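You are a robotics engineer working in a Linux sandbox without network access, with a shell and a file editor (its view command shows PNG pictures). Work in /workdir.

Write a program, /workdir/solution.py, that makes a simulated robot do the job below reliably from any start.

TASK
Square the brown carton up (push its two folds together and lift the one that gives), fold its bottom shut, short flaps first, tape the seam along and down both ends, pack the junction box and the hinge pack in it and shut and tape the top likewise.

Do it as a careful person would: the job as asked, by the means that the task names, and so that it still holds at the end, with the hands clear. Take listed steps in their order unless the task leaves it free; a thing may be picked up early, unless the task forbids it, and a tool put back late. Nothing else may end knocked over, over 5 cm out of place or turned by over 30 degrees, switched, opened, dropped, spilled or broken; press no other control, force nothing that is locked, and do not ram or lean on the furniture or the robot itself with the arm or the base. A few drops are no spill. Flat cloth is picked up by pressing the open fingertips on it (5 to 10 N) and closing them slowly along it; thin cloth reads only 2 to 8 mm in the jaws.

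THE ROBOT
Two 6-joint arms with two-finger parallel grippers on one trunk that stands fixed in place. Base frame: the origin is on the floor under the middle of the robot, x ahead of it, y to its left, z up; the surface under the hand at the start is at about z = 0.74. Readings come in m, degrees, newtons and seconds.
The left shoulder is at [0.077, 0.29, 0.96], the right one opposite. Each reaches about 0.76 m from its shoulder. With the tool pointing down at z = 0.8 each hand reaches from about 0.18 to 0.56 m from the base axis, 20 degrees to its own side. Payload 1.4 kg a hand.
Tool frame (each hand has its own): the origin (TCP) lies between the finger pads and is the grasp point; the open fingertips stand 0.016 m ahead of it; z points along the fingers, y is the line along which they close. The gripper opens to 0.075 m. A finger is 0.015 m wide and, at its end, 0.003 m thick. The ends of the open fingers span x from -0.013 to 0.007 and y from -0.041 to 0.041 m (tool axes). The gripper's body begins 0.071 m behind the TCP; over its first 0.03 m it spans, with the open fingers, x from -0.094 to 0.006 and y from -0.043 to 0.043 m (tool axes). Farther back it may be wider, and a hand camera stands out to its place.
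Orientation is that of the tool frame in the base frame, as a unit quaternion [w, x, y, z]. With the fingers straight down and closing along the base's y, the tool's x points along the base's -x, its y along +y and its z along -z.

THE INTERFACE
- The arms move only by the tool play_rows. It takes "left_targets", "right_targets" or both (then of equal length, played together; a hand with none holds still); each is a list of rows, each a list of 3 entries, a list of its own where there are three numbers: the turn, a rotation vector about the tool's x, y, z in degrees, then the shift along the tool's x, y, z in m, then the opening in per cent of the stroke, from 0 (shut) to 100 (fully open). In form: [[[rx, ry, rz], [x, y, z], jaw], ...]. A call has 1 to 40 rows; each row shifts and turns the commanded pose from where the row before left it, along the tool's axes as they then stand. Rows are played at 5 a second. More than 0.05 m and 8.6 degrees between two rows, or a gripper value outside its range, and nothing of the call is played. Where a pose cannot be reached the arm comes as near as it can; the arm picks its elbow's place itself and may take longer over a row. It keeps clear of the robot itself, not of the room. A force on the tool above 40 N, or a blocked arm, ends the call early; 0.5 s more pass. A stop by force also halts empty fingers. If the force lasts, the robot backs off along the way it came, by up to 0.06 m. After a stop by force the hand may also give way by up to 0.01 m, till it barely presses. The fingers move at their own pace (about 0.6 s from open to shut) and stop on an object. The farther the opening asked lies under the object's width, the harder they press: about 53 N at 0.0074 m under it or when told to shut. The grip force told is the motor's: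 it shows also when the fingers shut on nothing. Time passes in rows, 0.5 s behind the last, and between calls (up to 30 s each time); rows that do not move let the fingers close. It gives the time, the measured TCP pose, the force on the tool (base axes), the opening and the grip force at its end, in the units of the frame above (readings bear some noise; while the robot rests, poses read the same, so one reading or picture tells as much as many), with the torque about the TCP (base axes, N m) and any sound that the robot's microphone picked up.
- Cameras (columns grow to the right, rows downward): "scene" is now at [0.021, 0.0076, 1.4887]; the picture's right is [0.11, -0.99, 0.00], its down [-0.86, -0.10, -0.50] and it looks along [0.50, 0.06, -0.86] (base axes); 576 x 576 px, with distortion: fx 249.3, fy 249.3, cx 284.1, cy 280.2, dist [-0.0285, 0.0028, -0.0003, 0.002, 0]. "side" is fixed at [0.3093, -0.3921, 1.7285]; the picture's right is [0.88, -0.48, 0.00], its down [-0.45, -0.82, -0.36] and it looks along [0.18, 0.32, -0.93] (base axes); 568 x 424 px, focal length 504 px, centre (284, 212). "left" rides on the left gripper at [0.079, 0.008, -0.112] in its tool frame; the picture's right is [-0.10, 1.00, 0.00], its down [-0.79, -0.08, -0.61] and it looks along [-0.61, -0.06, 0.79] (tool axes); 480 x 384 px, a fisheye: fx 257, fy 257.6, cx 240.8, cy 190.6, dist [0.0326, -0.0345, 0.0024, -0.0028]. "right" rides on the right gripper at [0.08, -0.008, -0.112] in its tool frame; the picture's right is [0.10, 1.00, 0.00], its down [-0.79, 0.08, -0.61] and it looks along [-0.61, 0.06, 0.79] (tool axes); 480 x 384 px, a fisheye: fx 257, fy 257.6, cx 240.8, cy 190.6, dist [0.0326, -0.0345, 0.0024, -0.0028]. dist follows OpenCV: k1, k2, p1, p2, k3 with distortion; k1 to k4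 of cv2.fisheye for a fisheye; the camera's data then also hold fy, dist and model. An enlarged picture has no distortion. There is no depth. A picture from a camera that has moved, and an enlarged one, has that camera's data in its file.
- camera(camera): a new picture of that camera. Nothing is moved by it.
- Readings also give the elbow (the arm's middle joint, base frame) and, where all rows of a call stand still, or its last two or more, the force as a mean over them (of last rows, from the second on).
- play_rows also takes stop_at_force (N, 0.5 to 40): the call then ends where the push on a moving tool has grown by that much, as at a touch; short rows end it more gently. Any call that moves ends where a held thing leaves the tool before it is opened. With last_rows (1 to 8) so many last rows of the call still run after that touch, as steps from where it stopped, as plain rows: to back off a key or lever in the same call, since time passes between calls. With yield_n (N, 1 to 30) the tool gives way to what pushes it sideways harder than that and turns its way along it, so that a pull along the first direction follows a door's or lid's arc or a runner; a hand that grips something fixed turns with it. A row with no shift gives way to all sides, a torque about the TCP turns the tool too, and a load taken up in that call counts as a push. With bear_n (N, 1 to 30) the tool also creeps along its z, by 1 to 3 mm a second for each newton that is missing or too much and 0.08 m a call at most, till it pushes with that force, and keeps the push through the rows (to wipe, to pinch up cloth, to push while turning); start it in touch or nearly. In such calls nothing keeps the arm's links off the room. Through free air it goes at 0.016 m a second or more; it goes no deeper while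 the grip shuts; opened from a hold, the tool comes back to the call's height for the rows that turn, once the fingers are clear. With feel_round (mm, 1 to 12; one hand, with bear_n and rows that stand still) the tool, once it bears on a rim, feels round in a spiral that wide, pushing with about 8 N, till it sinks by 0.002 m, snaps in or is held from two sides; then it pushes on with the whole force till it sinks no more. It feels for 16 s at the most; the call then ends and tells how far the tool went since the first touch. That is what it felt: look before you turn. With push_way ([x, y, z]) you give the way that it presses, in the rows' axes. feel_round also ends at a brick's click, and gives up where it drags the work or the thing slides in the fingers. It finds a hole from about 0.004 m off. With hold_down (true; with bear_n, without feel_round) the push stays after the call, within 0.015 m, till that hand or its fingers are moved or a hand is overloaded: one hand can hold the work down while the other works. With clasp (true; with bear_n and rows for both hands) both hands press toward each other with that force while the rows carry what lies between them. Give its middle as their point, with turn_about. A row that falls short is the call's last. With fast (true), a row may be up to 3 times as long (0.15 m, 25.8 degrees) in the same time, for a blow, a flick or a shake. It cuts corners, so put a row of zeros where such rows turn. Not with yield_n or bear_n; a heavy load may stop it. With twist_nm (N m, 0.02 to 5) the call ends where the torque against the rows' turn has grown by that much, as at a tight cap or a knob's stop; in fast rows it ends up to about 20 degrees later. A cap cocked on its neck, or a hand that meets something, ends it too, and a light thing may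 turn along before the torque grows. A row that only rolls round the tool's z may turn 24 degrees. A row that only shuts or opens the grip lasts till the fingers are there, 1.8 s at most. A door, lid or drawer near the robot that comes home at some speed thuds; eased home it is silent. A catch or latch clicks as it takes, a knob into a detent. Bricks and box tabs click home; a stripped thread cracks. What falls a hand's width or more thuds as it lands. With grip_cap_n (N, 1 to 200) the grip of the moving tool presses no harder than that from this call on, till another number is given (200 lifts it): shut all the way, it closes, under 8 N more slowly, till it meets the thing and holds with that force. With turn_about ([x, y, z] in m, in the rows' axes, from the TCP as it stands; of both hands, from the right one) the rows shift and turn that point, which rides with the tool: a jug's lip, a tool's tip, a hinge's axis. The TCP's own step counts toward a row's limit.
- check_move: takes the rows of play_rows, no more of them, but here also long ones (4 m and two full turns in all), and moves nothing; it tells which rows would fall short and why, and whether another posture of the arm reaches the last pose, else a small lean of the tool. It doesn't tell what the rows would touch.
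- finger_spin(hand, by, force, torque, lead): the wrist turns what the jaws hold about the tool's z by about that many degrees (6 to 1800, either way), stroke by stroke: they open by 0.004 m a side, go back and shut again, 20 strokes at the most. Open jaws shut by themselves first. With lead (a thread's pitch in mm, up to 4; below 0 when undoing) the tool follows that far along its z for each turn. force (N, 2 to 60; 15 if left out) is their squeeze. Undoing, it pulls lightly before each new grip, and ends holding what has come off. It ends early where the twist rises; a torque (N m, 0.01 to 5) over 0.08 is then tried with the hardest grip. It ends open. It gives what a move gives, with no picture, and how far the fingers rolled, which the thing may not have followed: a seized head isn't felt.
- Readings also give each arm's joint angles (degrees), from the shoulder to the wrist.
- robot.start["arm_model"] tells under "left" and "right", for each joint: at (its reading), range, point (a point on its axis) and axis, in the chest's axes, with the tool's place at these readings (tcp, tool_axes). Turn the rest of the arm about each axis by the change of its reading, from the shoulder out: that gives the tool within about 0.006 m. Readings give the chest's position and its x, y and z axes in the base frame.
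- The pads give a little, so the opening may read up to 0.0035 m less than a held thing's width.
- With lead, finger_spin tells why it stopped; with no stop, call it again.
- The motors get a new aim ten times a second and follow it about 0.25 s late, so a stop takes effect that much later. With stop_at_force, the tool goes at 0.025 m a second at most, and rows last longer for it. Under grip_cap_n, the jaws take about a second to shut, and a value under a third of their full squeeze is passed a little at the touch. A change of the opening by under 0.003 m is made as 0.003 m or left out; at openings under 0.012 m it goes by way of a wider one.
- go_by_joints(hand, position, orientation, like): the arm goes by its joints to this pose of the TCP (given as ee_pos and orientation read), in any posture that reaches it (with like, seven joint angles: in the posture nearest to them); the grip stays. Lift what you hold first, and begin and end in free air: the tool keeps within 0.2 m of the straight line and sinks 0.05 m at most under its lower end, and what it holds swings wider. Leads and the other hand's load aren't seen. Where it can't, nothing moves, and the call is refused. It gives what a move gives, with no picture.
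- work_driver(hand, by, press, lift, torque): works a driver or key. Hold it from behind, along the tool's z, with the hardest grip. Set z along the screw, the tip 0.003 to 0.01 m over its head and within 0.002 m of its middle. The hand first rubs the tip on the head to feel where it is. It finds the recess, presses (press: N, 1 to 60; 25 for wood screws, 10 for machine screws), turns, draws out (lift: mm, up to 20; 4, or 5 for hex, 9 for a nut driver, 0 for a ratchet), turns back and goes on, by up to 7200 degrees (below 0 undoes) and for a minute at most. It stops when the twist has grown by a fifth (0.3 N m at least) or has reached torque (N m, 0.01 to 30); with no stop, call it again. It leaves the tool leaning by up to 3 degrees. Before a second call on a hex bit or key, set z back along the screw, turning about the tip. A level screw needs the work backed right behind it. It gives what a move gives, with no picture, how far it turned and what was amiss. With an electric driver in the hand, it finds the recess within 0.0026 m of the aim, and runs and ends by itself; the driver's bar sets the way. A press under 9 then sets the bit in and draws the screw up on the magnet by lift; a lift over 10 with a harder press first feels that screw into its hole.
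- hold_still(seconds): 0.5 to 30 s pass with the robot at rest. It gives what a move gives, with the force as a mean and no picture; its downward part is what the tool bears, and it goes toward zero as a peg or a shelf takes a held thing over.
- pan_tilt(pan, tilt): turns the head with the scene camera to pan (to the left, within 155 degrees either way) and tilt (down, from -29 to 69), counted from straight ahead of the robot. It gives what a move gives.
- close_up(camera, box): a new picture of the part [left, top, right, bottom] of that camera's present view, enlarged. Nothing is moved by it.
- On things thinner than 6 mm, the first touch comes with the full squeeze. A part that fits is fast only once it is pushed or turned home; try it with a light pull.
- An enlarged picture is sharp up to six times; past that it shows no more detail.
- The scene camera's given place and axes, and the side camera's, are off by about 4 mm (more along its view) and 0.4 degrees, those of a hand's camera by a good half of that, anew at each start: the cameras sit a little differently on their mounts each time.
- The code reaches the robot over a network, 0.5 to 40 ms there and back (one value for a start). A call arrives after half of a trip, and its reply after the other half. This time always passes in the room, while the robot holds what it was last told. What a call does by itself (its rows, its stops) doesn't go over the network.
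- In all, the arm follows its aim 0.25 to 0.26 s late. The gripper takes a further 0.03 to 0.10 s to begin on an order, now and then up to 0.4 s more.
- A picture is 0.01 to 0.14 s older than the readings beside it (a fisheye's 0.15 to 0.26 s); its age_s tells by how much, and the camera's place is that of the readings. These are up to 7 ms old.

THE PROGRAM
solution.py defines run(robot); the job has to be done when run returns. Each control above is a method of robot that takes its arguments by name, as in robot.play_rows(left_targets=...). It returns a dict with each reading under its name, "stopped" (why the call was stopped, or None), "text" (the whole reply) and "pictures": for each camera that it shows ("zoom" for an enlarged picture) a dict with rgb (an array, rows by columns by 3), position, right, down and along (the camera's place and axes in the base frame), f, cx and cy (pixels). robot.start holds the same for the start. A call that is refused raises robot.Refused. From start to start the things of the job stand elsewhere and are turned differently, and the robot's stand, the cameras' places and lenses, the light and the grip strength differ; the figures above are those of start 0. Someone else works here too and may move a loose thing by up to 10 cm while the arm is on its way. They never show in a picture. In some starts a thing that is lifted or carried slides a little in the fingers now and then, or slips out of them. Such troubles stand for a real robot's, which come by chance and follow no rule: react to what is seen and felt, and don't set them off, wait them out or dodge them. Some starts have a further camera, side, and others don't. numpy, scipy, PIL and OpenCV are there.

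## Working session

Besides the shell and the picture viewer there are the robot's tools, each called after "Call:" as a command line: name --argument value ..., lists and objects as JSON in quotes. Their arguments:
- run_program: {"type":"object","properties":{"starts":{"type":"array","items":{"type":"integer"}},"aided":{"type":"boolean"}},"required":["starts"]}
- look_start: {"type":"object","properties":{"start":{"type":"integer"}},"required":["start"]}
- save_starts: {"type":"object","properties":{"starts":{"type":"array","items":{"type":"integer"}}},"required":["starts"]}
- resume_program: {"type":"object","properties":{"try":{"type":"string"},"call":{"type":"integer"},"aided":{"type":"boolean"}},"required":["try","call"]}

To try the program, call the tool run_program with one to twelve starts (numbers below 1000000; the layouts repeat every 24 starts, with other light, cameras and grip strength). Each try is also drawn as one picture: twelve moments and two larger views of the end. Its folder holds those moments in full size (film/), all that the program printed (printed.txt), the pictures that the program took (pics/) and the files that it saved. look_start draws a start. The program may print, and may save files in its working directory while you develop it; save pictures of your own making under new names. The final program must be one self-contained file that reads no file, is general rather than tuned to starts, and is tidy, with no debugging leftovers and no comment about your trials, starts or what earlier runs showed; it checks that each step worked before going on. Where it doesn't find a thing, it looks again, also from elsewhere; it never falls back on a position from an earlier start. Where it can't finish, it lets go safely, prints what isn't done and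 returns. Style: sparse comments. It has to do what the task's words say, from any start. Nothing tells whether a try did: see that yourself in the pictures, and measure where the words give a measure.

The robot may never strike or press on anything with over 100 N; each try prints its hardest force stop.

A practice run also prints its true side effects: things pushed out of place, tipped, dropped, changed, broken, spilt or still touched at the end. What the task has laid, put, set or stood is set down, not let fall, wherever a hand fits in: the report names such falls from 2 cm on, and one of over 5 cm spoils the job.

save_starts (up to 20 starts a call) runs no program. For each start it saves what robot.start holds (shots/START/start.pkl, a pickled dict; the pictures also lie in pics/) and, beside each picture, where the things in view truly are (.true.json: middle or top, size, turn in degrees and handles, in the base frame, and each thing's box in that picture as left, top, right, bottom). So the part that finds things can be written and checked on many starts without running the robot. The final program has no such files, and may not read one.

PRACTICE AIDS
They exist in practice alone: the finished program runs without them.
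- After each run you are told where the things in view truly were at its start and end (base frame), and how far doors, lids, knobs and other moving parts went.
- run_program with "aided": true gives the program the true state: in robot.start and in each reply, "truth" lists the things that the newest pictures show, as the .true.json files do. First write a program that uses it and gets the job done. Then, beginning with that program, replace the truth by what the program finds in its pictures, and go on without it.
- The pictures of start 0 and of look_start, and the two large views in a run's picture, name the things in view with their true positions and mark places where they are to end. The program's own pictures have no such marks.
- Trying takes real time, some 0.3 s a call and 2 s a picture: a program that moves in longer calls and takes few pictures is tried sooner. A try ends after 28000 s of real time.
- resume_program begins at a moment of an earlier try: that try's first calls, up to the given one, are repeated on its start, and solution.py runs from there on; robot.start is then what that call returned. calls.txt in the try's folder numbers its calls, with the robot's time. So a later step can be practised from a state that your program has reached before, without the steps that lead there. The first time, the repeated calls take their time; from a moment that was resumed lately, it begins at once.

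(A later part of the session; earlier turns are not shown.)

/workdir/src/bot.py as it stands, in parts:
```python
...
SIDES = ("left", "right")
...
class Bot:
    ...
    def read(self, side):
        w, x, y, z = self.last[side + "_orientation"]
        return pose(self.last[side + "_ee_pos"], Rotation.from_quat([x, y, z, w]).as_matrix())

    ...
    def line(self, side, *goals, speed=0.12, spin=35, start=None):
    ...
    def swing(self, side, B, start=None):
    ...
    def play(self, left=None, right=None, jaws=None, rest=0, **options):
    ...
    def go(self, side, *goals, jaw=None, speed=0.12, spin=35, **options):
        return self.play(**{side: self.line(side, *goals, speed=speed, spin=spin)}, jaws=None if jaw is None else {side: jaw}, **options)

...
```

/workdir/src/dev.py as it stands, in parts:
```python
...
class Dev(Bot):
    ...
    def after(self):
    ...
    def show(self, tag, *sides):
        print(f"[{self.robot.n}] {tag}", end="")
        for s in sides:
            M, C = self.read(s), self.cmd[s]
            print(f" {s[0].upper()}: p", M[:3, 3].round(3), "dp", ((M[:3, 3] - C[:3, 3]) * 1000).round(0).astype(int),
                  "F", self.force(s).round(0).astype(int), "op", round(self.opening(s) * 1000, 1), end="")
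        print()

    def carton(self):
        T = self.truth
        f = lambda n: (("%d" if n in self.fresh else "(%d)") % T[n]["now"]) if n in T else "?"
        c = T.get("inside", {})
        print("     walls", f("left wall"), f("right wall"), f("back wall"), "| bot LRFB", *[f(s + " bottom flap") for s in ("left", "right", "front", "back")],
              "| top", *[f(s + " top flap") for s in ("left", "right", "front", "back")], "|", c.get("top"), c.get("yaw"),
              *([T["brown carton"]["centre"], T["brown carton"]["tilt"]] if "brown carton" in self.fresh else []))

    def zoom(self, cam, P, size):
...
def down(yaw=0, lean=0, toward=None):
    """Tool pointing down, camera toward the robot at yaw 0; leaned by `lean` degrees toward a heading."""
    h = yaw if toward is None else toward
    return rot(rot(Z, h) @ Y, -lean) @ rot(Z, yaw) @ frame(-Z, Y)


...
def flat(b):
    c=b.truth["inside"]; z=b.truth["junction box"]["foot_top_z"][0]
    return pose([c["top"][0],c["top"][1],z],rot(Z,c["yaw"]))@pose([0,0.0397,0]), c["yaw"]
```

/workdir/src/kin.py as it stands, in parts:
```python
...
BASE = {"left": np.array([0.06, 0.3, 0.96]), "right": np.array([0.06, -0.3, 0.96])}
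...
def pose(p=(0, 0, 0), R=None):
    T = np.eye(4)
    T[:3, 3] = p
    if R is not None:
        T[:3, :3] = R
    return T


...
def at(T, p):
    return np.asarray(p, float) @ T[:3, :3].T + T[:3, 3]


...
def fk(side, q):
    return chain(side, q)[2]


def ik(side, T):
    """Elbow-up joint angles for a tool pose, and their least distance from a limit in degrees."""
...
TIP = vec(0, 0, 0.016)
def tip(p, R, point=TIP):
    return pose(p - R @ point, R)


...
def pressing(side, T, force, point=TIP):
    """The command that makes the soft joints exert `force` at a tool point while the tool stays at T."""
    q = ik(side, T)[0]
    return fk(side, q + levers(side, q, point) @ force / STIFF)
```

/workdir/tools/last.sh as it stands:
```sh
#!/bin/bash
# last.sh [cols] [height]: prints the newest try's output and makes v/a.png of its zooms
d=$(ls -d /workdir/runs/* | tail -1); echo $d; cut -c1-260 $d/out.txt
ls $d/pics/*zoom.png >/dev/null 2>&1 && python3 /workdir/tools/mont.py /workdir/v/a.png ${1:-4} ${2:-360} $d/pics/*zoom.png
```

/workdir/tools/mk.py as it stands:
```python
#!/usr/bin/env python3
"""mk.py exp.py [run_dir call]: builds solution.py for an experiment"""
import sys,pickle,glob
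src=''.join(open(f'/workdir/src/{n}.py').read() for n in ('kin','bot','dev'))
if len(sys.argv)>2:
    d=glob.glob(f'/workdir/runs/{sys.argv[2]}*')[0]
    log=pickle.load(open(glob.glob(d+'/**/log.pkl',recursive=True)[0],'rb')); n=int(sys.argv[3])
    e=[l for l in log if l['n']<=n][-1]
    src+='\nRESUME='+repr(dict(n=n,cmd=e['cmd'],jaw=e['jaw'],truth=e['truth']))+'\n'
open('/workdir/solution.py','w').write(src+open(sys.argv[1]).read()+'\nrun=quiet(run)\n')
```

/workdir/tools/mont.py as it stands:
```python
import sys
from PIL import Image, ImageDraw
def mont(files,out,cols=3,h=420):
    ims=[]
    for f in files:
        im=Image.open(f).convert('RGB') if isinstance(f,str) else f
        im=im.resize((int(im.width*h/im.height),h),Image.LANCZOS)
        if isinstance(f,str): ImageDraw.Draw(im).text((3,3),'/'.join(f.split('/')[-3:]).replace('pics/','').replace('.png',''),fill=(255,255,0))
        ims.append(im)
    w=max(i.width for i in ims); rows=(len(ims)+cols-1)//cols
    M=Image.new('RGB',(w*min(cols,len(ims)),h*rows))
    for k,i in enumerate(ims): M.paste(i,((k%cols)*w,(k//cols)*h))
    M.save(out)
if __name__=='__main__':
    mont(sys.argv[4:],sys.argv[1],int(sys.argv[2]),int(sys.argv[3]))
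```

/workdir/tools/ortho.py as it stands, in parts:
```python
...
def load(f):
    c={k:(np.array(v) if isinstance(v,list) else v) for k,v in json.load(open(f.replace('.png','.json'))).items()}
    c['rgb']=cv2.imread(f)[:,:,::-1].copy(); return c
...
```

Call:
run_program --starts '[10]' --aided true

```text
start 10: the program ran to its end; ended at 30 s after 18 calls; force stops 0; side effects: carton back is still touched; carton back bottom is still touched; picture: runs/015_start10/film.png
truly, at the start (base frame, m): brown carton middle [0.485, -0.015, 0.75], turned -84.0 degrees; junction box middle [0.399, 0.188, 0.769], turned -84.0 degrees; brown carton inside top [0.446, -0.019, 0.822], turned -84.0 degrees; hinge pack middle [0.544, 0.283, 0.765], turned 23.0 degrees; brown carton right bottom flap middle [0.425, -0.192, 0.753], turned to -0.0 degrees (shut 90.0, open 0.0); red tape gun middle [0.555, -0.399, 0.777], turned 6.0 degrees; brown carton back bottom flap middle [0.418, -0.162, 0.759], turned to 0.0 degrees (shut 90.0, open 0.0); brown carton back wall middle [0.499, -0.154, 0.759], turned to 178.0 degrees (shut 90.0, open 0.0)
truly, at the end (base frame, m): brown carton middle [0.493, -0.012, 0.754], turned -86.0 degrees; junction box middle [0.399, 0.188, 0.769], turned -84.0 degrees; brown carton inside top [0.454, -0.018, 0.825], turned -86.0 degrees; hinge pack middle [0.544, 0.283, 0.765], turned 23.0 degrees; brown carton back wall middle [0.503, -0.152, 0.758], turned to 178.0 degrees (shut 90.0, open 0.0); brown carton right wall middle [0.505, -0.182, 0.75], turned to 2.0 degrees (shut 90.0, open 0.0); brown carton back top flap middle [0.584, -0.146, 0.757], turned to 0.0 degrees (shut 90.0, open 0.0); brown carton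 back bottom flap middle [0.421, -0.158, 0.759], turned to -2.5 degrees (shut 90.0, open 0.0); brown carton right top flap middle [0.582, -0.177, 0.75], turned to 0.1 degrees (shut 90.0, open 0.0); brown carton right bottom flap middle [0.427, -0.187, 0.75], turned to 0.0 degrees (shut 90.0, open 0.0); brown carton front bottom flap middle [0.412, -0.018, 0.754], turned to -0.0 degrees (shut 90.0, open 0.0); brown carton left bottom flap middle [0.413, 0.012, 0.761], turned to 0.0 degrees (shut 90.0, open 0.0); brown carton front top flap middle [0.574, -0.007, 0.754], turned to 0.0 degrees (shut 90.0, open 0.0); brown carton left wall middle [0.491, 0.017, 0.761], turned to 2.0 degrees (shut 90.0, open 0.0); brown carton left top flap middle [0.568, 0.023, 0.761], turned to 0.0 degrees (shut 90.0, open 0.0); red tape gun middle [0.555, -0.399, 0.777], turned 6.0 degrees
truly, parts that move: brown carton right bottom flap turns from 90 (shut) to 0 (open) degrees: -0 at the start, -0 to -0 on the way, 0 at the end; brown carton back bottom flap turns from 90 (shut) to 0 (open) degrees: 0 at the start, -2.5 to 0.1 on the way, -2.5 at the end; brown carton back wall turns from 90 (shut) to 0 (open) degrees: 178 at the start, 178 to 178 on the way, 178 at the end; brown carton back top flap turns from 90 (shut) to 0 (open) degrees: 0 at the start, 0 to 0 on the way, 0 at the end; brown carton front bottom flap turns from 90 (shut) to 0 (open) degrees: 0 at the start, 0 to 0 on the way, -0 at the end; brown carton left bottom flap turns from 90 (shut) to 0 (open) degrees: 0 at the start, 0 to 0 on the way, 0 at the end; brown carton front top flap turns from 90 (shut) to 0 (open) degrees: 0 at the start, 0 to 0 on the way, 0 at the end; brown carton left wall turns from 90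 (shut) to 0 (open) degrees: 2 at the start, 2 to 2 on the way, 2 at the end
```

```bash
cd /workdir && tools/last.sh 4 360
```

```text
/workdir/runs/015_start10
!! limit left -8.2 [-67.  72. -59.  67. -27.  20.]
   >> 1 ['left hand out of reach, approached as far as the arm can: row 30 (row 30: the arm would meet the other arm; short by 0.011 m and 1.0 degrees)']
!! stopped row 30 (row 30: the arm would meet the other arm; short by 0.011 m and 1.0 degrees)
!! limit left -5.0 [-67.  80. -59.  60. -27.  20.]
[2] table L: p [ 0.357 -0.137  0.766] dp [ 9  9 14] F [ 0 -2  3] op 0.0 R: p [ 0.532 -0.149  0.774] dp [ 2 -1 22] F [ 0 -1  6] op 0.0
!! limit left -11.3 [-62.  80. -59.  58. -26.  24.]
[4] touch L: p [ 0.376 -0.132  0.766] dp [-10  -2   9] F [-4 -2  4] op 0.0 R: p [ 0.531 -0.15   0.772] dp [39 18 54] F [ 1  0 15] op 0.0
     walls 2 ? 178 | bot LRFB 0 0 0 0 | top 0 ? 0 0 | [0.446, -0.021, 0.825] -84.0 [0.486, -0.015, 0.754] 2
!! limit left -11.5 [-62.  78. -59.  60. -26.  24.]
[7] a10 L: p [ 0.376 -0.132  0.767] dp [-8 -2 -8] F [-3 -4  0] op 0.0 R: p [ 0.531 -0.15   0.773] dp [39 18 54] F [ 1  0 16] op 0.0
     walls 2 ? 178 | bot LRFB 0 0 0 0 | top 0 ? 0 0 | [0.447, -0.021, 0.825] -84.0 [0.486, -0.015, 0.754] 2
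!! limit left -12.1 [-62.  77. -59.  61. -26.  24.]
[8] a20 L: p [ 0.376 -0.131  0.767] dp [-10  -3 -16] F [-1 -7 -1] op 0.0 R: p [ 0.531 -0.15   0.773] dp [39 18 54] F [ 0  0 17] op 0.0
     walls 2 ? 178 | bot LRFB 0 0 0 0 | top 0 ? 0 0 | [0.447, -0.021, 0.825] -84.0 [0.486, -0.015, 0.754] 2
!! limit left -13.1 [-62.  76. -59.  62. -26.  25.]
[9] a30 L: p [ 0.377 -0.131  0.767] dp [-12  -4 -23] F [-2 -4 -2] op 0.0 R: p [ 0.531 -0.15   0.773] dp [39 18 54] F [ 0  0 17] op 0.0
     walls 2 ? 178 | bot LRFB 0 0 0 0 | top 0 ? 0 0 | [0.447, -0.021, 0.825] -84.0 [0.486, -0.014, 0.754] 2
!! limit left -15.0 [-61.  75. -59.  62. -26.  26.]
[10] a45 L: p [ 0.377 -0.13   0.768] dp [-18  -8 -32] F [-1 -5 -3] op 0.0 R: p [ 0.532 -0.15   0.773] dp [40 18 54] F [ 0  0 16] op 0.0
     walls 2 ? 178 | bot LRFB 0 0 0 0 | top 0 ? 0 0 | [0.448, -0.02, 0.825] -85.0 [0.487, -0.014, 0.754] 2
!! limit left -17.4 [-60.  74. -59.  63. -25.  27.]
[11] a60 L: p [ 0.379 -0.128  0.771] dp [-24 -10 -36] F [-1 -7 -3] op 0.0 R: p [ 0.533 -0.15   0.773] dp [41 19 54] F [ 0  0 14] op 0.0
     walls 2 ? 178 | bot LRFB 0 0 0 -2 | top 0 ? 0 0 | [0.451, -0.019, 0.826] -85.0 [0.49, -0.013, 0.754] 2
!! limit left -7.1 [-68.  72. -59.  68. -27.  18.]
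   >> 16 ['left hand out of reach, approached as far as the arm can: row 1 (row 1: the arm would meet the other arm; short by 0.018 m and 0.0 degrees)']
!! stopped row 1 (row 1: the arm would meet the other arm; short by 0.018 m and 0.0 degrees)
     walls 2 ? 178 | bot LRFB 0 0 0 -2 | top 0 ? 0 0 | [0.451, -0.019, 0.826] -85.0 [0.49, -0.013, 0.754] 2
     walls 2 ? 178 | bot LRFB 0 0 0 -2 | top 0 ? 0 0 | [0.454, -0.018, 0.825] -86.0 [0.493, -0.012, 0.754] 2
```

View /workdir/v/a.png

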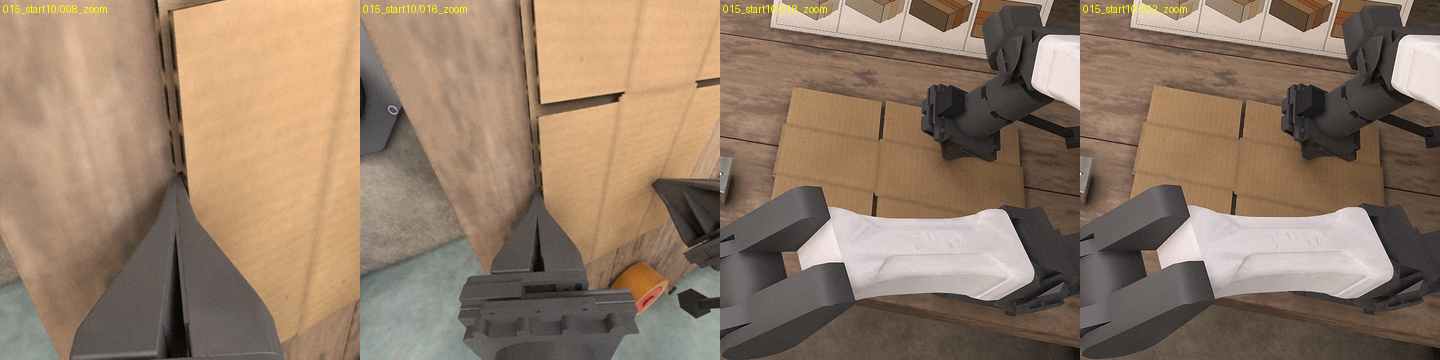

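```bash
cd /workdir && cat > exp/e7.py <<'EOF'

def run(robot):
    b=Dev(robot)
    C,yaw=flat(b); U,V=C[:3,0],C[:3,1]
    RL=down(-30,45,-40); RR=down(yaw+180,28,yaw+90)
    L=lambda u,v,h,R=RL: tip(at(C,[u,v,h]),R)
    Rr=lambda u,v,h,R=RR: tip(at(C,[u,v,h]),R)
    b.play(left=b.swing("left",L(0.07,0.03,0.06)),right=b.swing("right",Rr(0.125,-0.14,0.06)),jaws={"left":0,"right":0})
    b.play(left=b.line("left",L(0.07,0.03,-0.01),speed=0.06),right=b.line("right",Rr(0.125,-0.14,-0.01),speed=0.06),rest=2); b.show("table","left","right")
    b.go("left",pressing("left",b.read("left"),-Z*16),rest=2)
    b.go("right",Rr(0.125,-0.095,-0.005),speed=0.04,rest=2); b.show("touch","left","right"); b.carton()
    b.zoom("right",at(b.read("right"),TIP),0.12)
    for a in (10,20,30,45,60):
        r=0.052
        b.go("right",Rr(0.125,-0.0456-r*np.cos(np.radians(a)),0.005+r*np.sin(np.radians(a))),speed=0.04,rest=3); b.show(f"a{a}","right"); b.carton()
    b.zoom("right",at(b.read("right"),TIP),0.2)
    b.zoom("scene",at(C,[0.07,0,0]),0.5)
    b.go("right",Rr(0.125,-0.15,0.06),rest=3); b.carton()
    b.play(right=[b.cmd["right"]],rest=30); b.carton()
    b.zoom("scene",at(C,[0.07,0,0]),0.5)
EOF
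python3 tools/mk.py exp/e7.py
```

```text
(no output)
```

Call:
run_program --starts '[10]' --aided true

```text
start 10: the program ran to its end; ended at 28 s after 18 calls; force stops 1, the hardest at 40 N; side effects: carton back is still touched; picture: runs/016_start10/film.png
truly, at the start (base frame, m): brown carton middle [0.485, -0.015, 0.75], turned -84.0 degrees; junction box middle [0.399, 0.188, 0.769], turned -84.0 degrees; brown carton inside top [0.446, -0.019, 0.822], turned -84.0 degrees; hinge pack middle [0.544, 0.283, 0.765], turned 23.0 degrees; brown carton right bottom flap middle [0.425, -0.192, 0.753], turned to -0.0 degrees (shut 90.0, open 0.0); red tape gun middle [0.555, -0.399, 0.777], turned 6.0 degrees; brown carton back bottom flap middle [0.418, -0.162, 0.759], turned to 0.0 degrees (shut 90.0, open 0.0); brown carton back wall middle [0.499, -0.154, 0.759], turned to 178.0 degrees (shut 90.0, open 0.0)
truly, at the end (base frame, m): brown carton middle [0.49, -0.016, 0.75], turned -82.0 degrees; junction box middle [0.399, 0.188, 0.769], turned -84.0 degrees; brown carton inside top [0.451, -0.021, 0.822], turned -82.0 degrees; hinge pack middle [0.544, 0.283, 0.765], turned 23.0 degrees; brown carton back wall middle [0.51, -0.154, 0.759], turned to 178.0 degrees (shut 90.0, open 0.0); brown carton back top flap middle [0.59, -0.143, 0.759], turned to 0.0 degrees (shut 90.0, open 0.0); brown carton front top flap middle [0.571, -0.004, 0.75], turned to 0.1 degrees (shut 90.0, open 0.0); brown carton left wall middle [0.486, 0.014, 0.756], turned to 2.0 degrees (shut 90.0, open 0.0); brown carton back bottom flap middle [0.429, -0.165, 0.759], turned to -0.1 degrees (shut 90.0, open 0.0); brown carton left top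 flap middle [0.563, 0.025, 0.756], turned to 0.0 degrees (shut 90.0, open 0.0); brown carton right bottom flap middle [0.437, -0.195, 0.753], turned to -0.0 degrees (shut 90.0, open 0.0); brown carton front bottom flap middle [0.41, -0.027, 0.75], turned to 0.0 degrees (shut 90.0, open 0.0); brown carton left bottom flap middle [0.41, 0.004, 0.756], turned to 0.0 degrees (shut 90.0, open 0.0); leaflet middle [0.829, -0.04, 0.881], turned -84.0 degrees; red tape gun middle [0.555, -0.399, 0.777], turned 6.0 degrees
truly, parts that move: brown carton right bottom flap turns from 90 (shut) to 0 (open) degrees: -0 at the start, -0 to -0 on the way, -0 at the end; brown carton back bottom flap turns from 90 (shut) to 0 (open) degrees: 0 at the start, -0.1 to 0 on the way, -0.1 at the end; brown carton back wall turns from 90 (shut) to 0 (open) degrees: 178 at the start, 178 to 178 on the way, 178 at the end; brown carton left wall turns from 90 (shut) to 0 (open) degrees: 2 at the start, 2 to 2 on the way, 2 at the end; brown carton front top flap turns from 90 (shut) to 0 (open) degrees: 0 at the start, 0 to 0.1 on the way, 0.1 at the end; brown carton back top flap turns from 90 (shut) to 0 (open) degrees: 0 at the start, 0 to 0 on the way, 0 at the end; brown carton left top flap turns from 90 (shut) to 0 (open) degrees: 0 at the start, 0 to 0 on the way, 0 at the end; brown carton front bottom flap turns from 90 (shut) to 0 (open) degrees: 0 at the start, 0 to 0 on the way, 0 at the end
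```

```bash
cd /workdir && tools/last.sh 4 360
```

```text
/workdir/runs/016_start10
[2] table L: p [ 0.522 -0.084  0.776] dp [  8 -10  27] F [-3  2  4] op 0.0 R: p [ 0.349 -0.154  0.757] dp [-3  0  5] F [-2  0  6] op 0.0
   >> 4 ['stops so far: 1, the hardest at 40 N']
!! stopped stopped in row 5 (right hand): the force on the tool passed its limit at 40 N (the readings are from after the stop); the commanded pose is now the measured one
[4] touch L: p [ 0.522 -0.085  0.777] dp [ 87 -75 113] F [ 0 -1  0] op 0.0 R: p [ 0.366 -0.152  0.76 ] dp [0 0 0] F [ 2  0 -1] op 0.0
     walls 2 ? 178 | bot LRFB 0 0 0 0 | top 0 ? 0 0 | [0.447, -0.02, 0.822] -84.0 [0.486, -0.016, 0.75] 0
   >> 7 ['stops so far: 1, the hardest at 40 N']
[7] a10 R: p [ 0.385 -0.154  0.768] dp [-10  -4  -8] F [-1  0 -1] op 0.0
     walls 2 ? 178 | bot LRFB 0 0 0 0 | top 0 ? 0 0 | [0.451, -0.021, 0.822] -82.0 [0.49, -0.016, 0.75] 0
   >> 8 ['stops so far: 1, the hardest at 40 N']
[8] a20 R: p [ 0.387 -0.154  0.774] dp [-10  -4 -11] F [-1  0 -2] op 0.0
     walls 2 ? 178 | bot LRFB 0 0 0 0 | top 0 ? 0 0 | [0.451, -0.021, 0.822] -82.0 [0.49, -0.016, 0.75] 0
   >> 9 ['stops so far: 1, the hardest at 40 N']
[9] a30 R: p [ 0.391 -0.154  0.781] dp [-10  -5 -12] F [-1  0 -2] op 0.0
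     walls 2 ? 178 | bot LRFB 0 0 0 0 | top 0 ? 0 0 | [0.451, -0.021, 0.822] -82.0 [0.49, -0.016, 0.75] 0
   >> 10 ['stops so far: 1, the hardest at 40 N']
[10] a45 R: p [ 0.4   -0.153  0.791] dp [ -9  -5 -13] F [ 0  0 -2] op 0.0
     walls 2 ? 178 | bot LRFB 0 0 0 0 | top 0 ? 0 0 | [0.451, -0.021, 0.822] -82.0 [0.49, -0.016, 0.75] 0
   >> 11 ['stops so far: 1, the hardest at 40 N']
[11] a60 R: p [ 0.411 -0.152  0.799] dp [ -9  -5 -13] F [ 0  0 -2] op 0.0
     walls 2 ? 178 | bot LRFB 0 0 0 0 | top 0 ? 0 0 | [0.451, -0.021, 0.822] -82.0 [0.49, -0.016, 0.75] 0
   >> 16 ['stops so far: 1, the hardest at 40 N']
     walls 2 ? 178 | bot LRFB 0 (0) 0 0 | top 0 ? 0 0 | [0.451, -0.021, 0.822] -82.0 [0.49, -0.016, 0.75] 0
   >> 17 ['stops so far: 1, the hardest at 40 N']
     walls 2 ? 178 | bot LRFB 0 (0) 0 0 | top 0 ? 0 0 | [0.451, -0.021, 0.822] -82.0 [0.49, -0.016, 0.75] 0
```

View /workdir/v/a.png

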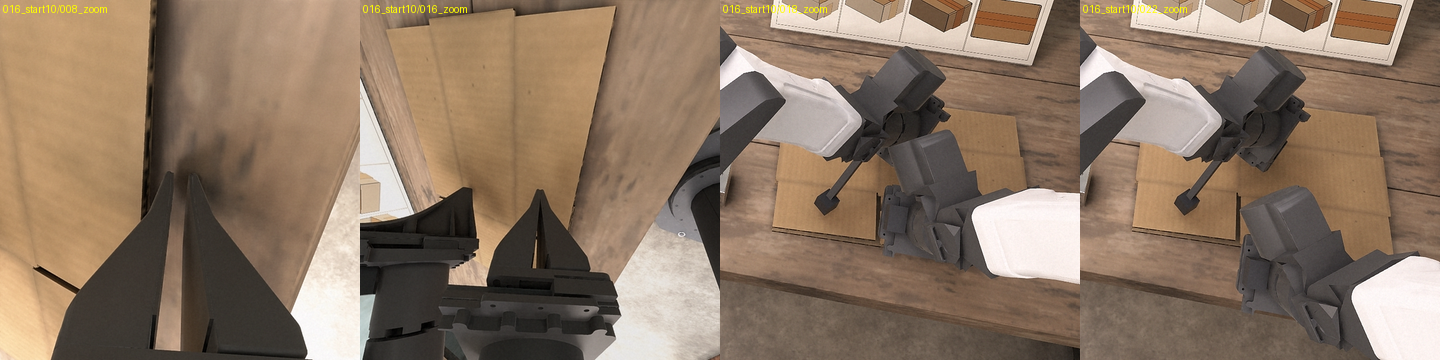

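```bash
cd /workdir && python3 -c "
import pickle
L=pickle.load(open('runs/016_start10/log.pkl','rb'))
for l in L[1:4]: print(l['r']['text'],'\n')
" | grep -v "^left\|chest\|head" ; sed -i 's/b.go("right",Rr(0.125,-0.095,-0.005),speed=0.04,rest=2)/b.go("right",Rr(0.125,-0.14,0.003),Rr(0.125,-0.09,0.003),speed=0.04,rest=2)/' exp/e7.py; sed -i 's/r=0.052/r=0.042/' exp/e7.py; python3 tools/mk.py exp/e7.py
```

```text
clock: 7.3
right_ee_pos: [0.3488, -0.1545, 0.7569]
right_orientation: [-0.175, 0.72, -0.652, 0.16]
right_force: [-3.2, 0.4, 6.8]
right_mean force: [-2.4, -0.18, 5.8]
right_torque: [0.0, 0.05, 0.01]
right_opening: 0.0
right_finger_force: 36.2
right_joint angles: [41.2, 25.7, 0.0, 141.3, -9.9, 105.7, -57.7]
right_elbow: [0.161, -0.211, 1.1982]
right joints allow a turn about the tool's z of: [190.0, -60.0]

clock: 9.4
right_ee_pos: [0.3489, -0.1546, 0.7568]
right_orientation: [-0.175, 0.72, -0.651, 0.161]
right_force: [-3.1, -0.1, 7.3]
right_mean force: [-3.18, -0.25, 6.89]
right_torque: [0.03, 0.05, 0.02]
right_opening: 0.0
right_finger_force: 36.6
right_joint angles: [41.2, 25.8, 0.0, 141.3, -10.0, 105.7, -57.7]
right_elbow: [0.161, -0.211, 1.1982]

clock: 10.7
right_ee_pos: [0.3665, -0.1518, 0.7595]
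right_orientation: [-0.182, 0.718, -0.651, 0.167]
right_force: [1.7, 0.5, -1.0]
right_torque: [-0.01, -0.03, 0.0]
right_opening: 0.0
right_finger_force: 0.0
right_joint angles: [39.7, 27.0, 0.0, 138.5, -9.8, 105.7, -59.4]
right_elbow: [0.1679, -0.2109, 1.1952]
right joints allow a turn about the tool's z of: [190.0, -50.0]
stops so far: 1, the hardest at 40 N
stopped in row 5 (right hand): the force on the tool passed its limit at 40 N (the readings are from after the stop); the commanded pose is now the measured one 
```

Call:
run_program --starts '[10]' --aided true

```text
start 10: the program ran to its end; ended at 28 s after 18 calls; force stops 0; side effects: carton back is still touched; picture: runs/017_start10/film.png
truly, at the start (base frame, m): brown carton middle [0.485, -0.015, 0.75], turned -84.0 degrees; junction box middle [0.399, 0.188, 0.769], turned -84.0 degrees; brown carton inside top [0.446, -0.019, 0.822], turned -84.0 degrees; hinge pack middle [0.544, 0.283, 0.765], turned 23.0 degrees; brown carton right bottom flap middle [0.425, -0.192, 0.753], turned to -0.0 degrees (shut 90.0, open 0.0); red tape gun middle [0.555, -0.399, 0.777], turned 6.0 degrees; brown carton back bottom flap middle [0.418, -0.162, 0.759], turned to 0.0 degrees (shut 90.0, open 0.0); brown carton back wall middle [0.499, -0.154, 0.759], turned to 178.0 degrees (shut 90.0, open 0.0)
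truly, at the end (base frame, m): brown carton middle [0.486, -0.016, 0.75], turned -84.0 degrees; junction box middle [0.399, 0.188, 0.769], turned -84.0 degrees; brown carton inside top [0.447, -0.02, 0.822], turned -84.0 degrees; hinge pack middle [0.544, 0.283, 0.765], turned 23.0 degrees; brown carton back wall middle [0.5, -0.155, 0.759], turned to 178.0 degrees (shut 90.0, open 0.0); brown carton back top flap middle [0.581, -0.147, 0.759], turned to 0.0 degrees (shut 90.0, open 0.0); brown carton front top flap middle [0.567, -0.008, 0.75], turned to 0.0 degrees (shut 90.0, open 0.0); brown carton back bottom flap middle [0.419, -0.163, 0.759], turned to 0.0 degrees (shut 90.0, open 0.0); brown carton left wall middle [0.484, 0.014, 0.756], turned to 2.0 degrees (shut 90.0, open 0.0); brown carton left top flap middle [0.561, 0.022, 0.756], turned to 0.0 degrees (shut 90.0, open 0.0); brown carton front bottom flap middle [0.406, -0.024, 0.75], turned to 0.0 degrees (shut 90.0, open 0.0); brown carton left bottom flap middle [0.406, 0.007, 0.756], turned to 0.0 degrees (shut 90.0, open 0.0); leaflet middle [0.829, -0.04, 0.881], turned -84.0 degrees; red tape gun middle [0.555, -0.399, 0.777], turned 6.0 degrees
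truly, parts that move: brown carton right bottom flap turns from 90 (shut) to 0 (open) degrees: -0 at the start, -0 to -0 on the way, -0 at the end; brown carton back bottom flap turns from 90 (shut) to 0 (open) degrees: 0 at the start, 0 to 0 on the way, 0 at the end; brown carton back wall turns from 90 (shut) to 0 (open) degrees: 178 at the start, 178 to 178 on the way, 178 at the end; brown carton left wall turns from 90 (shut) to 0 (open) degrees: 2 at the start, 2 to 2 on the way, 2 at the end; brown carton front top flap turns from 90 (shut) to 0 (open) degrees: 0 at the start, 0 to 0 on the way, 0 at the end; brown carton back top flap turns from 90 (shut) to 0 (open) degrees: 0 at the start, 0 to 0 on the way, 0 at the end; brown carton left top flap turns from 90 (shut) to 0 (open) degrees: 0 at the start, 0 to 0 on the way, 0 at the end; brown carton front bottom flap turns from 90 (shut) to 0 (open) degrees: 0 at the start, 0 to 0 on the way, 0 at the end
```

```bash
cd /workdir && tools/last.sh 4 360
```

```text
/workdir/runs/017_start10
[2] table L: p [ 0.522 -0.084  0.776] dp [  8 -10  27] F [-3  2  4] op 0.0 R: p [ 0.349 -0.154  0.757] dp [-3  0  5] F [-2  0  6] op 0.0
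[4] touch L: p [ 0.518 -0.082  0.771] dp [ 84 -72 107] F [-1  1 15] op 0.0 R: p [ 0.401 -0.148  0.769] dp [0 1 4] F [-2 -1  1] op 0.0
     walls 2 ? 178 | bot LRFB 0 0 0 0 | top 0 ? 0 0 | [0.447, -0.02, 0.822] -84.0 [0.486, -0.016, 0.75] 0
[7] a10 R: p [ 0.4  -0.15  0.77] dp [-4 -1 -5] F [-1  0 -1] op 0.0
     walls 2 ? 178 | bot LRFB 0 (0) 0 0 | top 0 ? 0 0 | [0.447, -0.02, 0.822] -84.0 [0.486, -0.016, 0.75] 0
[8] a20 R: p [ 0.4   -0.152  0.772] dp [ -6  -3 -10] F [-1  0 -2] op 0.0
     walls 2 ? 178 | bot LRFB 0 (0) 0 0 | top 0 ? 0 0 | [0.447, -0.02, 0.822] -84.0 [0.486, -0.016, 0.75] 0
[9] a30 R: p [ 0.404 -0.152  0.78 ] dp [-5 -3 -9] F [ 0  0 -2] op 0.0
     walls 2 ? 178 | bot LRFB 0 (0) 0 0 | top 0 ? 0 0 | [0.447, -0.02, 0.822] -84.0 [0.486, -0.016, 0.75] 0
[10] a45 R: p [ 0.411 -0.151  0.787] dp [ -5  -3 -10] F [ 0  0 -2] op 0.0
     walls 2 ? 178 | bot LRFB 0 (0) 0 0 | top 0 ? 0 0 | [0.447, -0.02, 0.822] -84.0 [0.486, -0.016, 0.75] 0
[11] a60 R: p [ 0.419 -0.15   0.793] dp [ -6  -4 -11] F [ 0  0 -2] op 0.0
     walls 2 ? 178 | bot LRFB 0 (0) 0 0 | top 0 ? 0 0 | [0.447, -0.02, 0.822] -84.0 [0.486, -0.016, 0.75] 0
     walls 2 ? 178 | bot LRFB 0 (0) 0 0 | top 0 ? 0 0 | [0.447, -0.02, 0.822] -84.0 [0.486, -0.016, 0.75] 0
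     walls 2 ? 178 | bot LRFB 0 (0) 0 0 | top 0 ? 0 0 | [0.447, -0.02, 0.822] -84.0 [0.486, -0.016, 0.75] 0
```

View /workdir/v/a.png

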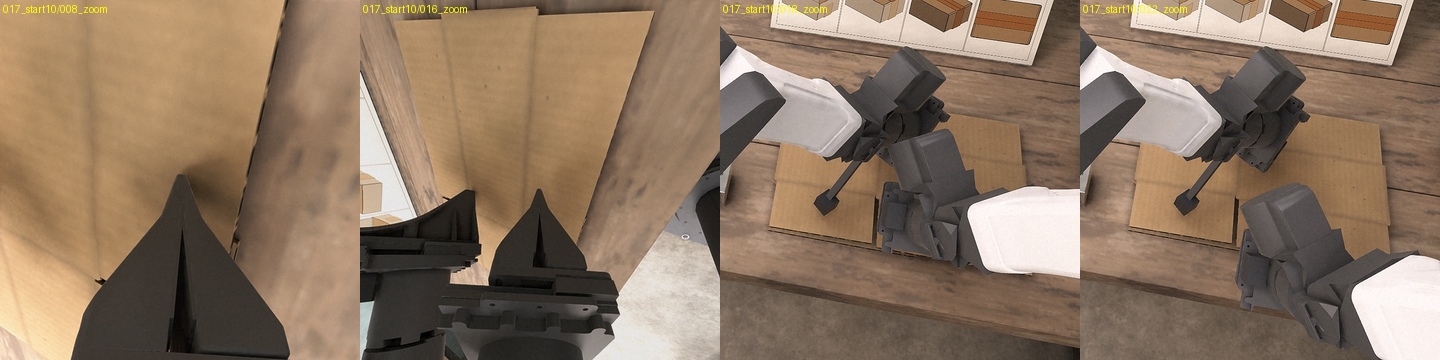

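```bash
cd /workdir && cat > exp/e8.py <<'EOF'

def run(robot):
    b=Dev(robot)
    rng=np.random.default_rng(1)
    def to(qs,rest=0):
        b.play(**{s:b.swing(s,fk(s,qs[s])) for s in SIDES},rest=rest)
    for s in SIDES:
        T=pose([0.35,BASE[s][1],1.0],down(0,20))
        x,y,z,w=Rotation.from_matrix(T[:3,:3]).as_quat()
        b.last=b.robot.go_by_joints(hand=s,position=T[:3,3].tolist(),orientation=[w,x,y,z]); b.cmd[s]=T; b.after()
    for r,z,lean,yaw in ((0.3,0.95,15,0),(0.45,0.92,25,0),(0.55,0.95,55,0),(0.36,0.88,10,70),(0.5,1.1,70,0)):
        q0={s:ik(s,pose([r,BASE[s][1],z],down(yaw,lean,0)))[0] for s in SIDES}
        to(q0)
        for k in range(3):
            d=rng.choice([-1,1],6)*np.radians([3,3,3,3,3,3])
            to({s:q0[s]+d for s in SIDES}); to({s:q0[s]-d for s in SIDES})
        for f in (-0.8,-0.6,-0.4,-0.2,0,0.2,0.4):
            to({s:q0[s]+d*f for s in SIDES})
        b.play(left=[b.cmd["left"]],right=[b.cmd["right"]],rest=15)
EOF
python3 tools/mk.py exp/e8.py
```

```text
(no output)
```

Call:
run_program --starts '[10,19]'

```text
start 10: the program ran to its end; ended at 85 s after 77 calls; force stops 0; side effects: none; picture: runs/018_start10/film.png
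truly, at the start (base frame, m): brown carton middle [0.485, -0.015, 0.75], turned -84.0 degrees; junction box middle [0.399, 0.188, 0.769], turned -84.0 degrees; brown carton inside top [0.446, -0.019, 0.822], turned -84.0 degrees; hinge pack middle [0.544, 0.283, 0.765], turned 23.0 degrees; brown carton right bottom flap middle [0.425, -0.192, 0.753], turned to -0.0 degrees (shut 90.0, open 0.0); red tape gun middle [0.555, -0.399, 0.777], turned 6.0 degrees; brown carton back bottom flap middle [0.418, -0.162, 0.759], turned to 0.0 degrees (shut 90.0, open 0.0); brown carton back wall middle [0.499, -0.154, 0.759], turned to 178.0 degrees (shut 90.0, open 0.0)
truly, at the end (base frame, m): brown carton middle [0.485, -0.015, 0.75], turned -84.0 degrees; junction box middle [0.399, 0.188, 0.769], turned -84.0 degrees; brown carton inside top [0.446, -0.019, 0.822], turned -84.0 degrees; hinge pack middle [0.544, 0.283, 0.765], turned 23.0 degrees; red tape gun middle [0.555, -0.399, 0.777], turned 6.0 degrees; brown carton back wall middle [0.499, -0.154, 0.759], turned to 178.0 degrees (shut 90.0, open 0.0); brown carton back bottom flap middle [0.418, -0.162, 0.759], turned to 0.0 degrees (shut 90.0, open 0.0); brown carton back top flap middle [0.58, -0.146, 0.759], turned to 0.0 degrees (shut 90.0, open 0.0); brown carton left top flap middle [0.559, 0.023, 0.756], turned to 0.0 degrees (shut 90.0, open 0.0); brown carton left wall middle [0.482, 0.015, 0.756], turned to 2.0 degrees (shut 90.0, open 0.0)
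truly, parts that move: brown carton right bottom flap turns from 90 (shut) to 0 (open) degrees: -0 at the start, -0 to -0 on the way, -0 at the end; brown carton back bottom flap turns from 90 (shut) to 0 (open) degrees: 0 at the start, 0 to 0 on the way, 0 at the end; brown carton back wall turns from 90 (shut) to 0 (open) degrees: 178 at the start, 178 to 178 on the way, 178 at the end; brown carton left bottom flap turns from 90 (shut) to 0 (open) degrees: 0 at the start, 0 to 0 on the way, 0 at the end; brown carton left wall turns from 90 (shut) to 0 (open) degrees: 2 at the start, 2 to 2 on the way, 2 at the end; brown carton front bottom flap turns from 90 (shut) to 0 (open) degrees: 0 at the start, 0 to 0 on the way, 0 at the end; brown carton left top flap turns from 90 (shut) to 0 (open) degrees: 0 at the start, 0 to 0 on the way, 0 at the end; brown carton back top flap turns from 90 (shut) to 0 (open) degrees: 0 at the start, 0 to 0 on the way, 0 at the end

start 19: the program ran to its end; ended at 86 s after 77 calls; force stops 0; side effects: none; picture: runs/018_start19/film.png
truly, at the start (base frame, m): brown carton middle [0.398, -0.022, 0.735], turned -95.0 degrees; junction box middle [0.356, 0.209, 0.754], turned -91.0 degrees; brown carton inside top [0.359, -0.019, 0.806], turned -95.0 degrees; hinge pack middle [0.478, 0.175, 0.75], turned 53.0 degrees; red tape gun middle [0.489, -0.459, 0.762], turned 30.0 degrees; brown carton left bottom flap middle [0.323, 0.014, 0.741], turned to 0.0 degrees (shut 90.0, open 0.0); brown carton left wall middle [0.401, 0.008, 0.741], turned to 2.0 degrees (shut 90.0, open 0.0); brown carton front bottom flap middle [0.317, -0.016, 0.735], turned to 0.0 degrees (shut 90.0, open 0.0); brown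 carton left top flap middle [0.478, 0.002, 0.741], turned to 0.0 degrees (shut 90.0, open 0.0); brown carton front top flap middle [0.479, -0.029, 0.735], turned to 0.0 degrees (shut 90.0, open 0.0); brown carton right wall middle [0.385, -0.192, 0.737], turned to 2.0 degrees (shut 90.0, open 0.0); brown carton right bottom flap middle [0.308, -0.186, 0.737], turned to -0.0 degrees (shut 90.0, open 0.0); brown carton right top flap middle [0.462, -0.198, 0.737], turned to -0.0 degrees (shut 90.0, open 0.0); brown carton back wall middle [0.387, -0.162, 0.744], turned to 178.0 degrees (shut 90.0, open 0.0); brown carton back bottom flap middle [0.306, -0.155, 0.744], turned to 0.0 degrees (shut 90.0, open 0.0); brown carton back top flap middle [0.468, -0.168, 0.744], turned to 0.0 degrees (shut 90.0, open 0.0)
truly, at the end (base frame, m): brown carton middle [0.398, -0.022, 0.735], turned -95.0 degrees; junction box middle [0.356, 0.209, 0.754], turned -91.0 degrees; brown carton inside top [0.359, -0.019, 0.806], turned -95.0 degrees; hinge pack middle [0.478, 0.175, 0.75], turned 53.0 degrees; red tape gun middle [0.489, -0.459, 0.762], turned 30.0 degrees; brown carton back top flap middle [0.468, -0.168, 0.744], turned to 0.0 degrees (shut 90.0, open 0.0); brown carton back wall middle [0.387, -0.162, 0.744], turned to 178.0 degrees (shut 90.0, open 0.0); brown carton back bottom flap middle [0.306, -0.155, 0.744], turned to 0.0 degrees (shut 90.0, open 0.0); brown carton front top flap middle [0.479, -0.029, 0.735], turned to 0.0 degrees (shut 90.0, open 0.0); leaflet middle [0.77, -0.061, 0.866], turned -100.0 degrees
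truly, parts that move: brown carton left bottom flap turns from 90 (shut) to 0 (open) degrees: 0 at the start, 0 to 0 on the way, 0 at the end; brown carton left wall turns from 90 (shut) to 0 (open) degrees: 2 at the start, 2 to 2 on the way, 2 at the end; brown carton front bottom flap turns from 90 (shut) to 0 (open) degrees: 0 at the start, 0 to 0 on the way, 0 at the end; brown carton left top flap turns from 90 (shut) to 0 (open) degrees: 0 at the start, 0 to 0 on the way, 0 at the end; brown carton front top flap turns from 90 (shut) to 0 (open) degrees: 0 at the start, 0 to 0 on the way, 0 at the end; brown carton right wall turns from 90 (shut) to 0 (open) degrees: 2 at the start, 2 to 2 on the way, 2 at the end; brown carton right bottom flap turns from 90 (shut) to 0 (open) degrees: -0 at the start, -0 to -0 on the way, -0 at the end; brown carton right top flap turns from 90 (shut) to 0 (open) degrees: -0 at the start, -0 to -0 on the way, -0 at the end
```

```bash
cd /workdir && cat > tools/fr.py <<'EOF'
import sys,pickle
exec(open('src/kin.py').read())
np.set_printoptions(precision=2,suppress=True,linewidth=200)
def rd(r,s):
    w,x,y,z=r[s+'_orientation']; return pose(r[s+'_ee_pos'],Rotation.from_quat([x,y,z,w]).as_matrix())
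L=pickle.load(open(sys.argv[1]+'/log.pkl','rb')); s=sys.argv[2]
p=None
for l in L[1:int(sys.argv[3])]:
    qc=np.degrees(ik(s,np.array(l['cmd'][s]))[0]); qm=np.degrees(ik(s,rd(l['r'],s))[0])
    if p is not None: print(l['n'],''.join('+' if d>0.01 else '-' if d<-0.01 else '0' for d in qc-p),(qm-qc),qc.round(0).astype(int),l['r'][s+'_force'])
    p=qc
EOF
python3 tools/fr.py runs/018_start10 right 48; cat runs/018_start10/out.txt | head
```

```text
3 0-+-00 [ 0.17  0.37 -0.25  1.67 -0.24 -0.26] [  0 -11  31  55   0   0] [2.6, -0.4, -0.3]
4 -+++-- [ 0.87 -0.82 -0.68 -0.47  1.    1.12] [-3 -8 34 58 -3 -3] [-0.2, 1.1, 0.7]
5 +---++ [-0.    0.46  0.48  1.26 -0.53 -0.48] [  3 -14  28  52   3   3] [-0.4, -0.9, -1.2]
6 0+000- [ 0.04 -0.33  0.23  1.33 -0.3   1.  ] [ 3 -8 28 52  3 -3] [-1.7, 0.2, -0.6]
7 --++-+ [ 0.54  1.07 -1.16 -0.89  1.23 -0.87] [ -3 -14  34  58  -3   3] [2.0, -0.5, 1.3]
8 0+--+0 [ 0.39 -0.43  0.88  0.88 -0.55 -0.29] [-3 -8 28 52  3  3] [-3.1, -0.6, -1.4]
9 +-++-- [ 0.23  0.61 -0.47 -1.27  1.01  1.5 ] [  3 -14  34  58  -3  -3] [1.6, 0.3, 0.2]
10 -+--++ [ 0.6   0.09  0.1  -0.49  0.21  0.45] [  2 -13  33  58  -2  -2] [0.5, 0.0, 0.7]
11 -+--++ [ 0.87 -0.51  0.81  0.02 -0.06  0.06] [  2 -13  32  57  -2  -2] [-2.3, 1.0, -1.4]
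12 -+--++ [ 0.36 -0.79  1.37  0.47 -0.42 -0.4 ] [  1 -12  32  57  -1  -1] [-1.9, 0.0, -0.3]
13 -+--++ [ 0.34 -0.77  1.48  0.48 -0.59 -0.63] [  1 -12  31  56  -1  -1] [-2.2, 0.6, -1.3]
14 -+--++ [ 0.29 -0.61  1.07  0.65 -0.52 -0.8 ] [  0 -11  31  55   0   0] [-3.4, 0.3, -1.6]
15 -+--++ [ 0.4  -0.49  1.1   0.74 -0.48 -0.36] [ -1 -10  30  55   1   1] [-2.5, 0.6, -1.7]
16 -+--++ [ 0.4  -0.83  1.25  0.72 -0.42 -0.6 ] [ -1 -10  29  54   1   1] [-2.2, 0.1, -1.4]
17 000000 [ 0.35 -0.83  1.25  0.71 -0.43 -0.65] [ -1 -10  29  54   1   1] [-2.7, 0.1, -1.3]
18 ++---- [-0.06 -0.35  0.53  1.28  0.45  0.55] [ 0 14 14 37  0  0] [-1.3, 0.5, -0.8]
19 --++++ [ 0.41  0.96 -0.75 -1.06 -0.6  -0.7 ] [-3 11 17 40  3  3] [2.7, -0.6, 0.4]
20 ++---- [-0.19 -1.1   0.88  1.82  0.84  1.02] [ 3 17 11 34 -3 -3] [-3.2, -0.6, -0.7]
21 0-0+00 [-0.04  0.72  0.67 -1.04  0.64  0.52] [ 3 11 11 40 -3 -3] [-2.6, -0.6, 0.1]
22 -++-++ [-0.1  -0.67 -0.68  1.65 -1.01 -1.11] [-3 17 17 34  3  3] [0.2, -1.0, 1.9]
23 0-00-- [ 0.07  0.53 -0.54  0.77  1.21  0.98] [-3 11 17 34 -3 -3] [0.2, 0.4, 0.7]
24 ++-+++ [ 0.06 -1.19  1.36 -1.91 -1.19 -1.37] [ 3 17 11 40  3  3] [-2.5, -0.4, -1.6]
25 --+--- [ 0.23 -0.53  0.73 -0.36  0.12 -0.05] [ 2 16 11 40  2  2] [-2.8, -0.1, -0.7]
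26 --+--- [-0.03  0.05  0.16  0.21  0.39  0.35] [ 2 16 12 39  2  2] [-1.2, 1.3, -0.7]
27 --+--- [ 0.27  0.53 -0.29  0.64  0.61  0.48] [ 1 15 12 39  1  1] [0.8, 0.9, 0.7]
28 --+--- [ 0.21  1.2  -0.89  1.26  0.73  0.53] [ 1 14 13 38  1  1] [4.2, 1.0, 0.9]
29 --+--- [ 0.31  1.23 -0.79  1.14  0.78  0.61] [ 0 14 14 37  0  0] [4.1, 0.3, -0.1]
30 --+--- [ 0.23  1.25 -0.86  1.2   0.63  0.58] [-1 13 14 37 -1 -1] [4.1, -0.1, 0.3]
31 --+--- [ 0.36  1.35 -1.09  1.35  0.73  0.94] [-1 13 15 36 -1 -1] [3.5, 0.8, 0.4]
32 000000 [ 0.33  1.08 -0.74  0.9   0.66  0.69] [-1 13 15 36 -1 -1] [4.7, 0.3, 0.5]
33 +++-++ [-0.37 -0.06 -1.24  3.07 -0.4  -0.43] [ 0 14 21  0  0  0] [1.6, -0.1, 1.9]
34 +-+--+ [-0.22  1.63 -1.03  1.96  0.68 -1.07] [ 3 11 24 -3 -3  3] [3.4, 0.1, 0.0]
35 -+-++- [-0.16 -0.72  0.65 -1.16 -1.13  0.95] [-3 17 18  3  3 -3] [-3.1, -0.4, -0.4]
36 0-0--+ [-0.24  0.82  0.68  0.89  0.42 -0.96] [-3 11 18 -3 -3  3] [-0.1, 1.4, -1.9]
37 +++++- [-0.16 -0.53 -1.04 -0.7  -0.92  0.89] [ 3 17 24  3  3 -3] [0.8, -1.2, 1.0]
38 00-0-+ [-0.15 -0.53  1.14 -0.3   1.03 -1.23] [ 3 17 18  3 -3  3] [-2.9, -0.6, -0.8]
39 --+-+- [-0.09  0.73 -1.11  1.9  -0.93  0.74] [-3 11 24 -3  3 -3] [3.1, 0.2, 1.4]
40 ++-+-+ [-0.44  0.16 -0.32  0.91 -0.29 -0.28] [-2 12 24 -3  2 -2] [1.9, 0.4, 1.5]
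41 ++-+-+ [-0.01 -0.38  0.19  0.37  0.39 -0.54] [-2 12 23 -2  2 -2] [-0.3, -0.1, -0.7]
42 ++-+-+ [-0.17 -0.96  0.78 -0.19  0.71 -0.42] [-1 13 22 -1  1 -1] [-2.4, -0.2, -0.6]
43 ++-+-+ [-0.06 -1.17  1.02 -0.74  0.88 -0.59] [-1 13 22 -1  1 -1] [-3.8, 0.9, -0.7]
44 ++-+-+ [-0.13 -1.09  1.01 -0.87  0.6  -0.45] [ 0 14 21  0  0  0] [-3.8, -0.1, -0.8]
45 ++-+-+ [ 0.06 -1.31  1.26 -0.98  0.83 -0.58] [ 1 15 21  0 -1  1] [-3.5, -0.5, -0.4]
46 ++-+-+ [-0.13 -1.18  1.11 -0.91  0.79 -0.57] [ 1 15 20  1 -1  1] [-3.4, -0.3, -0.5]
47 000000 [-0.14 -1.12  1.09 -0.95  0.58 -0.47] [ 1 15 20  1 -1  1] [-3.9, -0.3, -0.7]
48 +-+++- [-0.42  0.98 -0.4  -1.41 -0.7   1.59] [  8   6  32  42   1 -62] [2.0, 0.1, -0.4]
```

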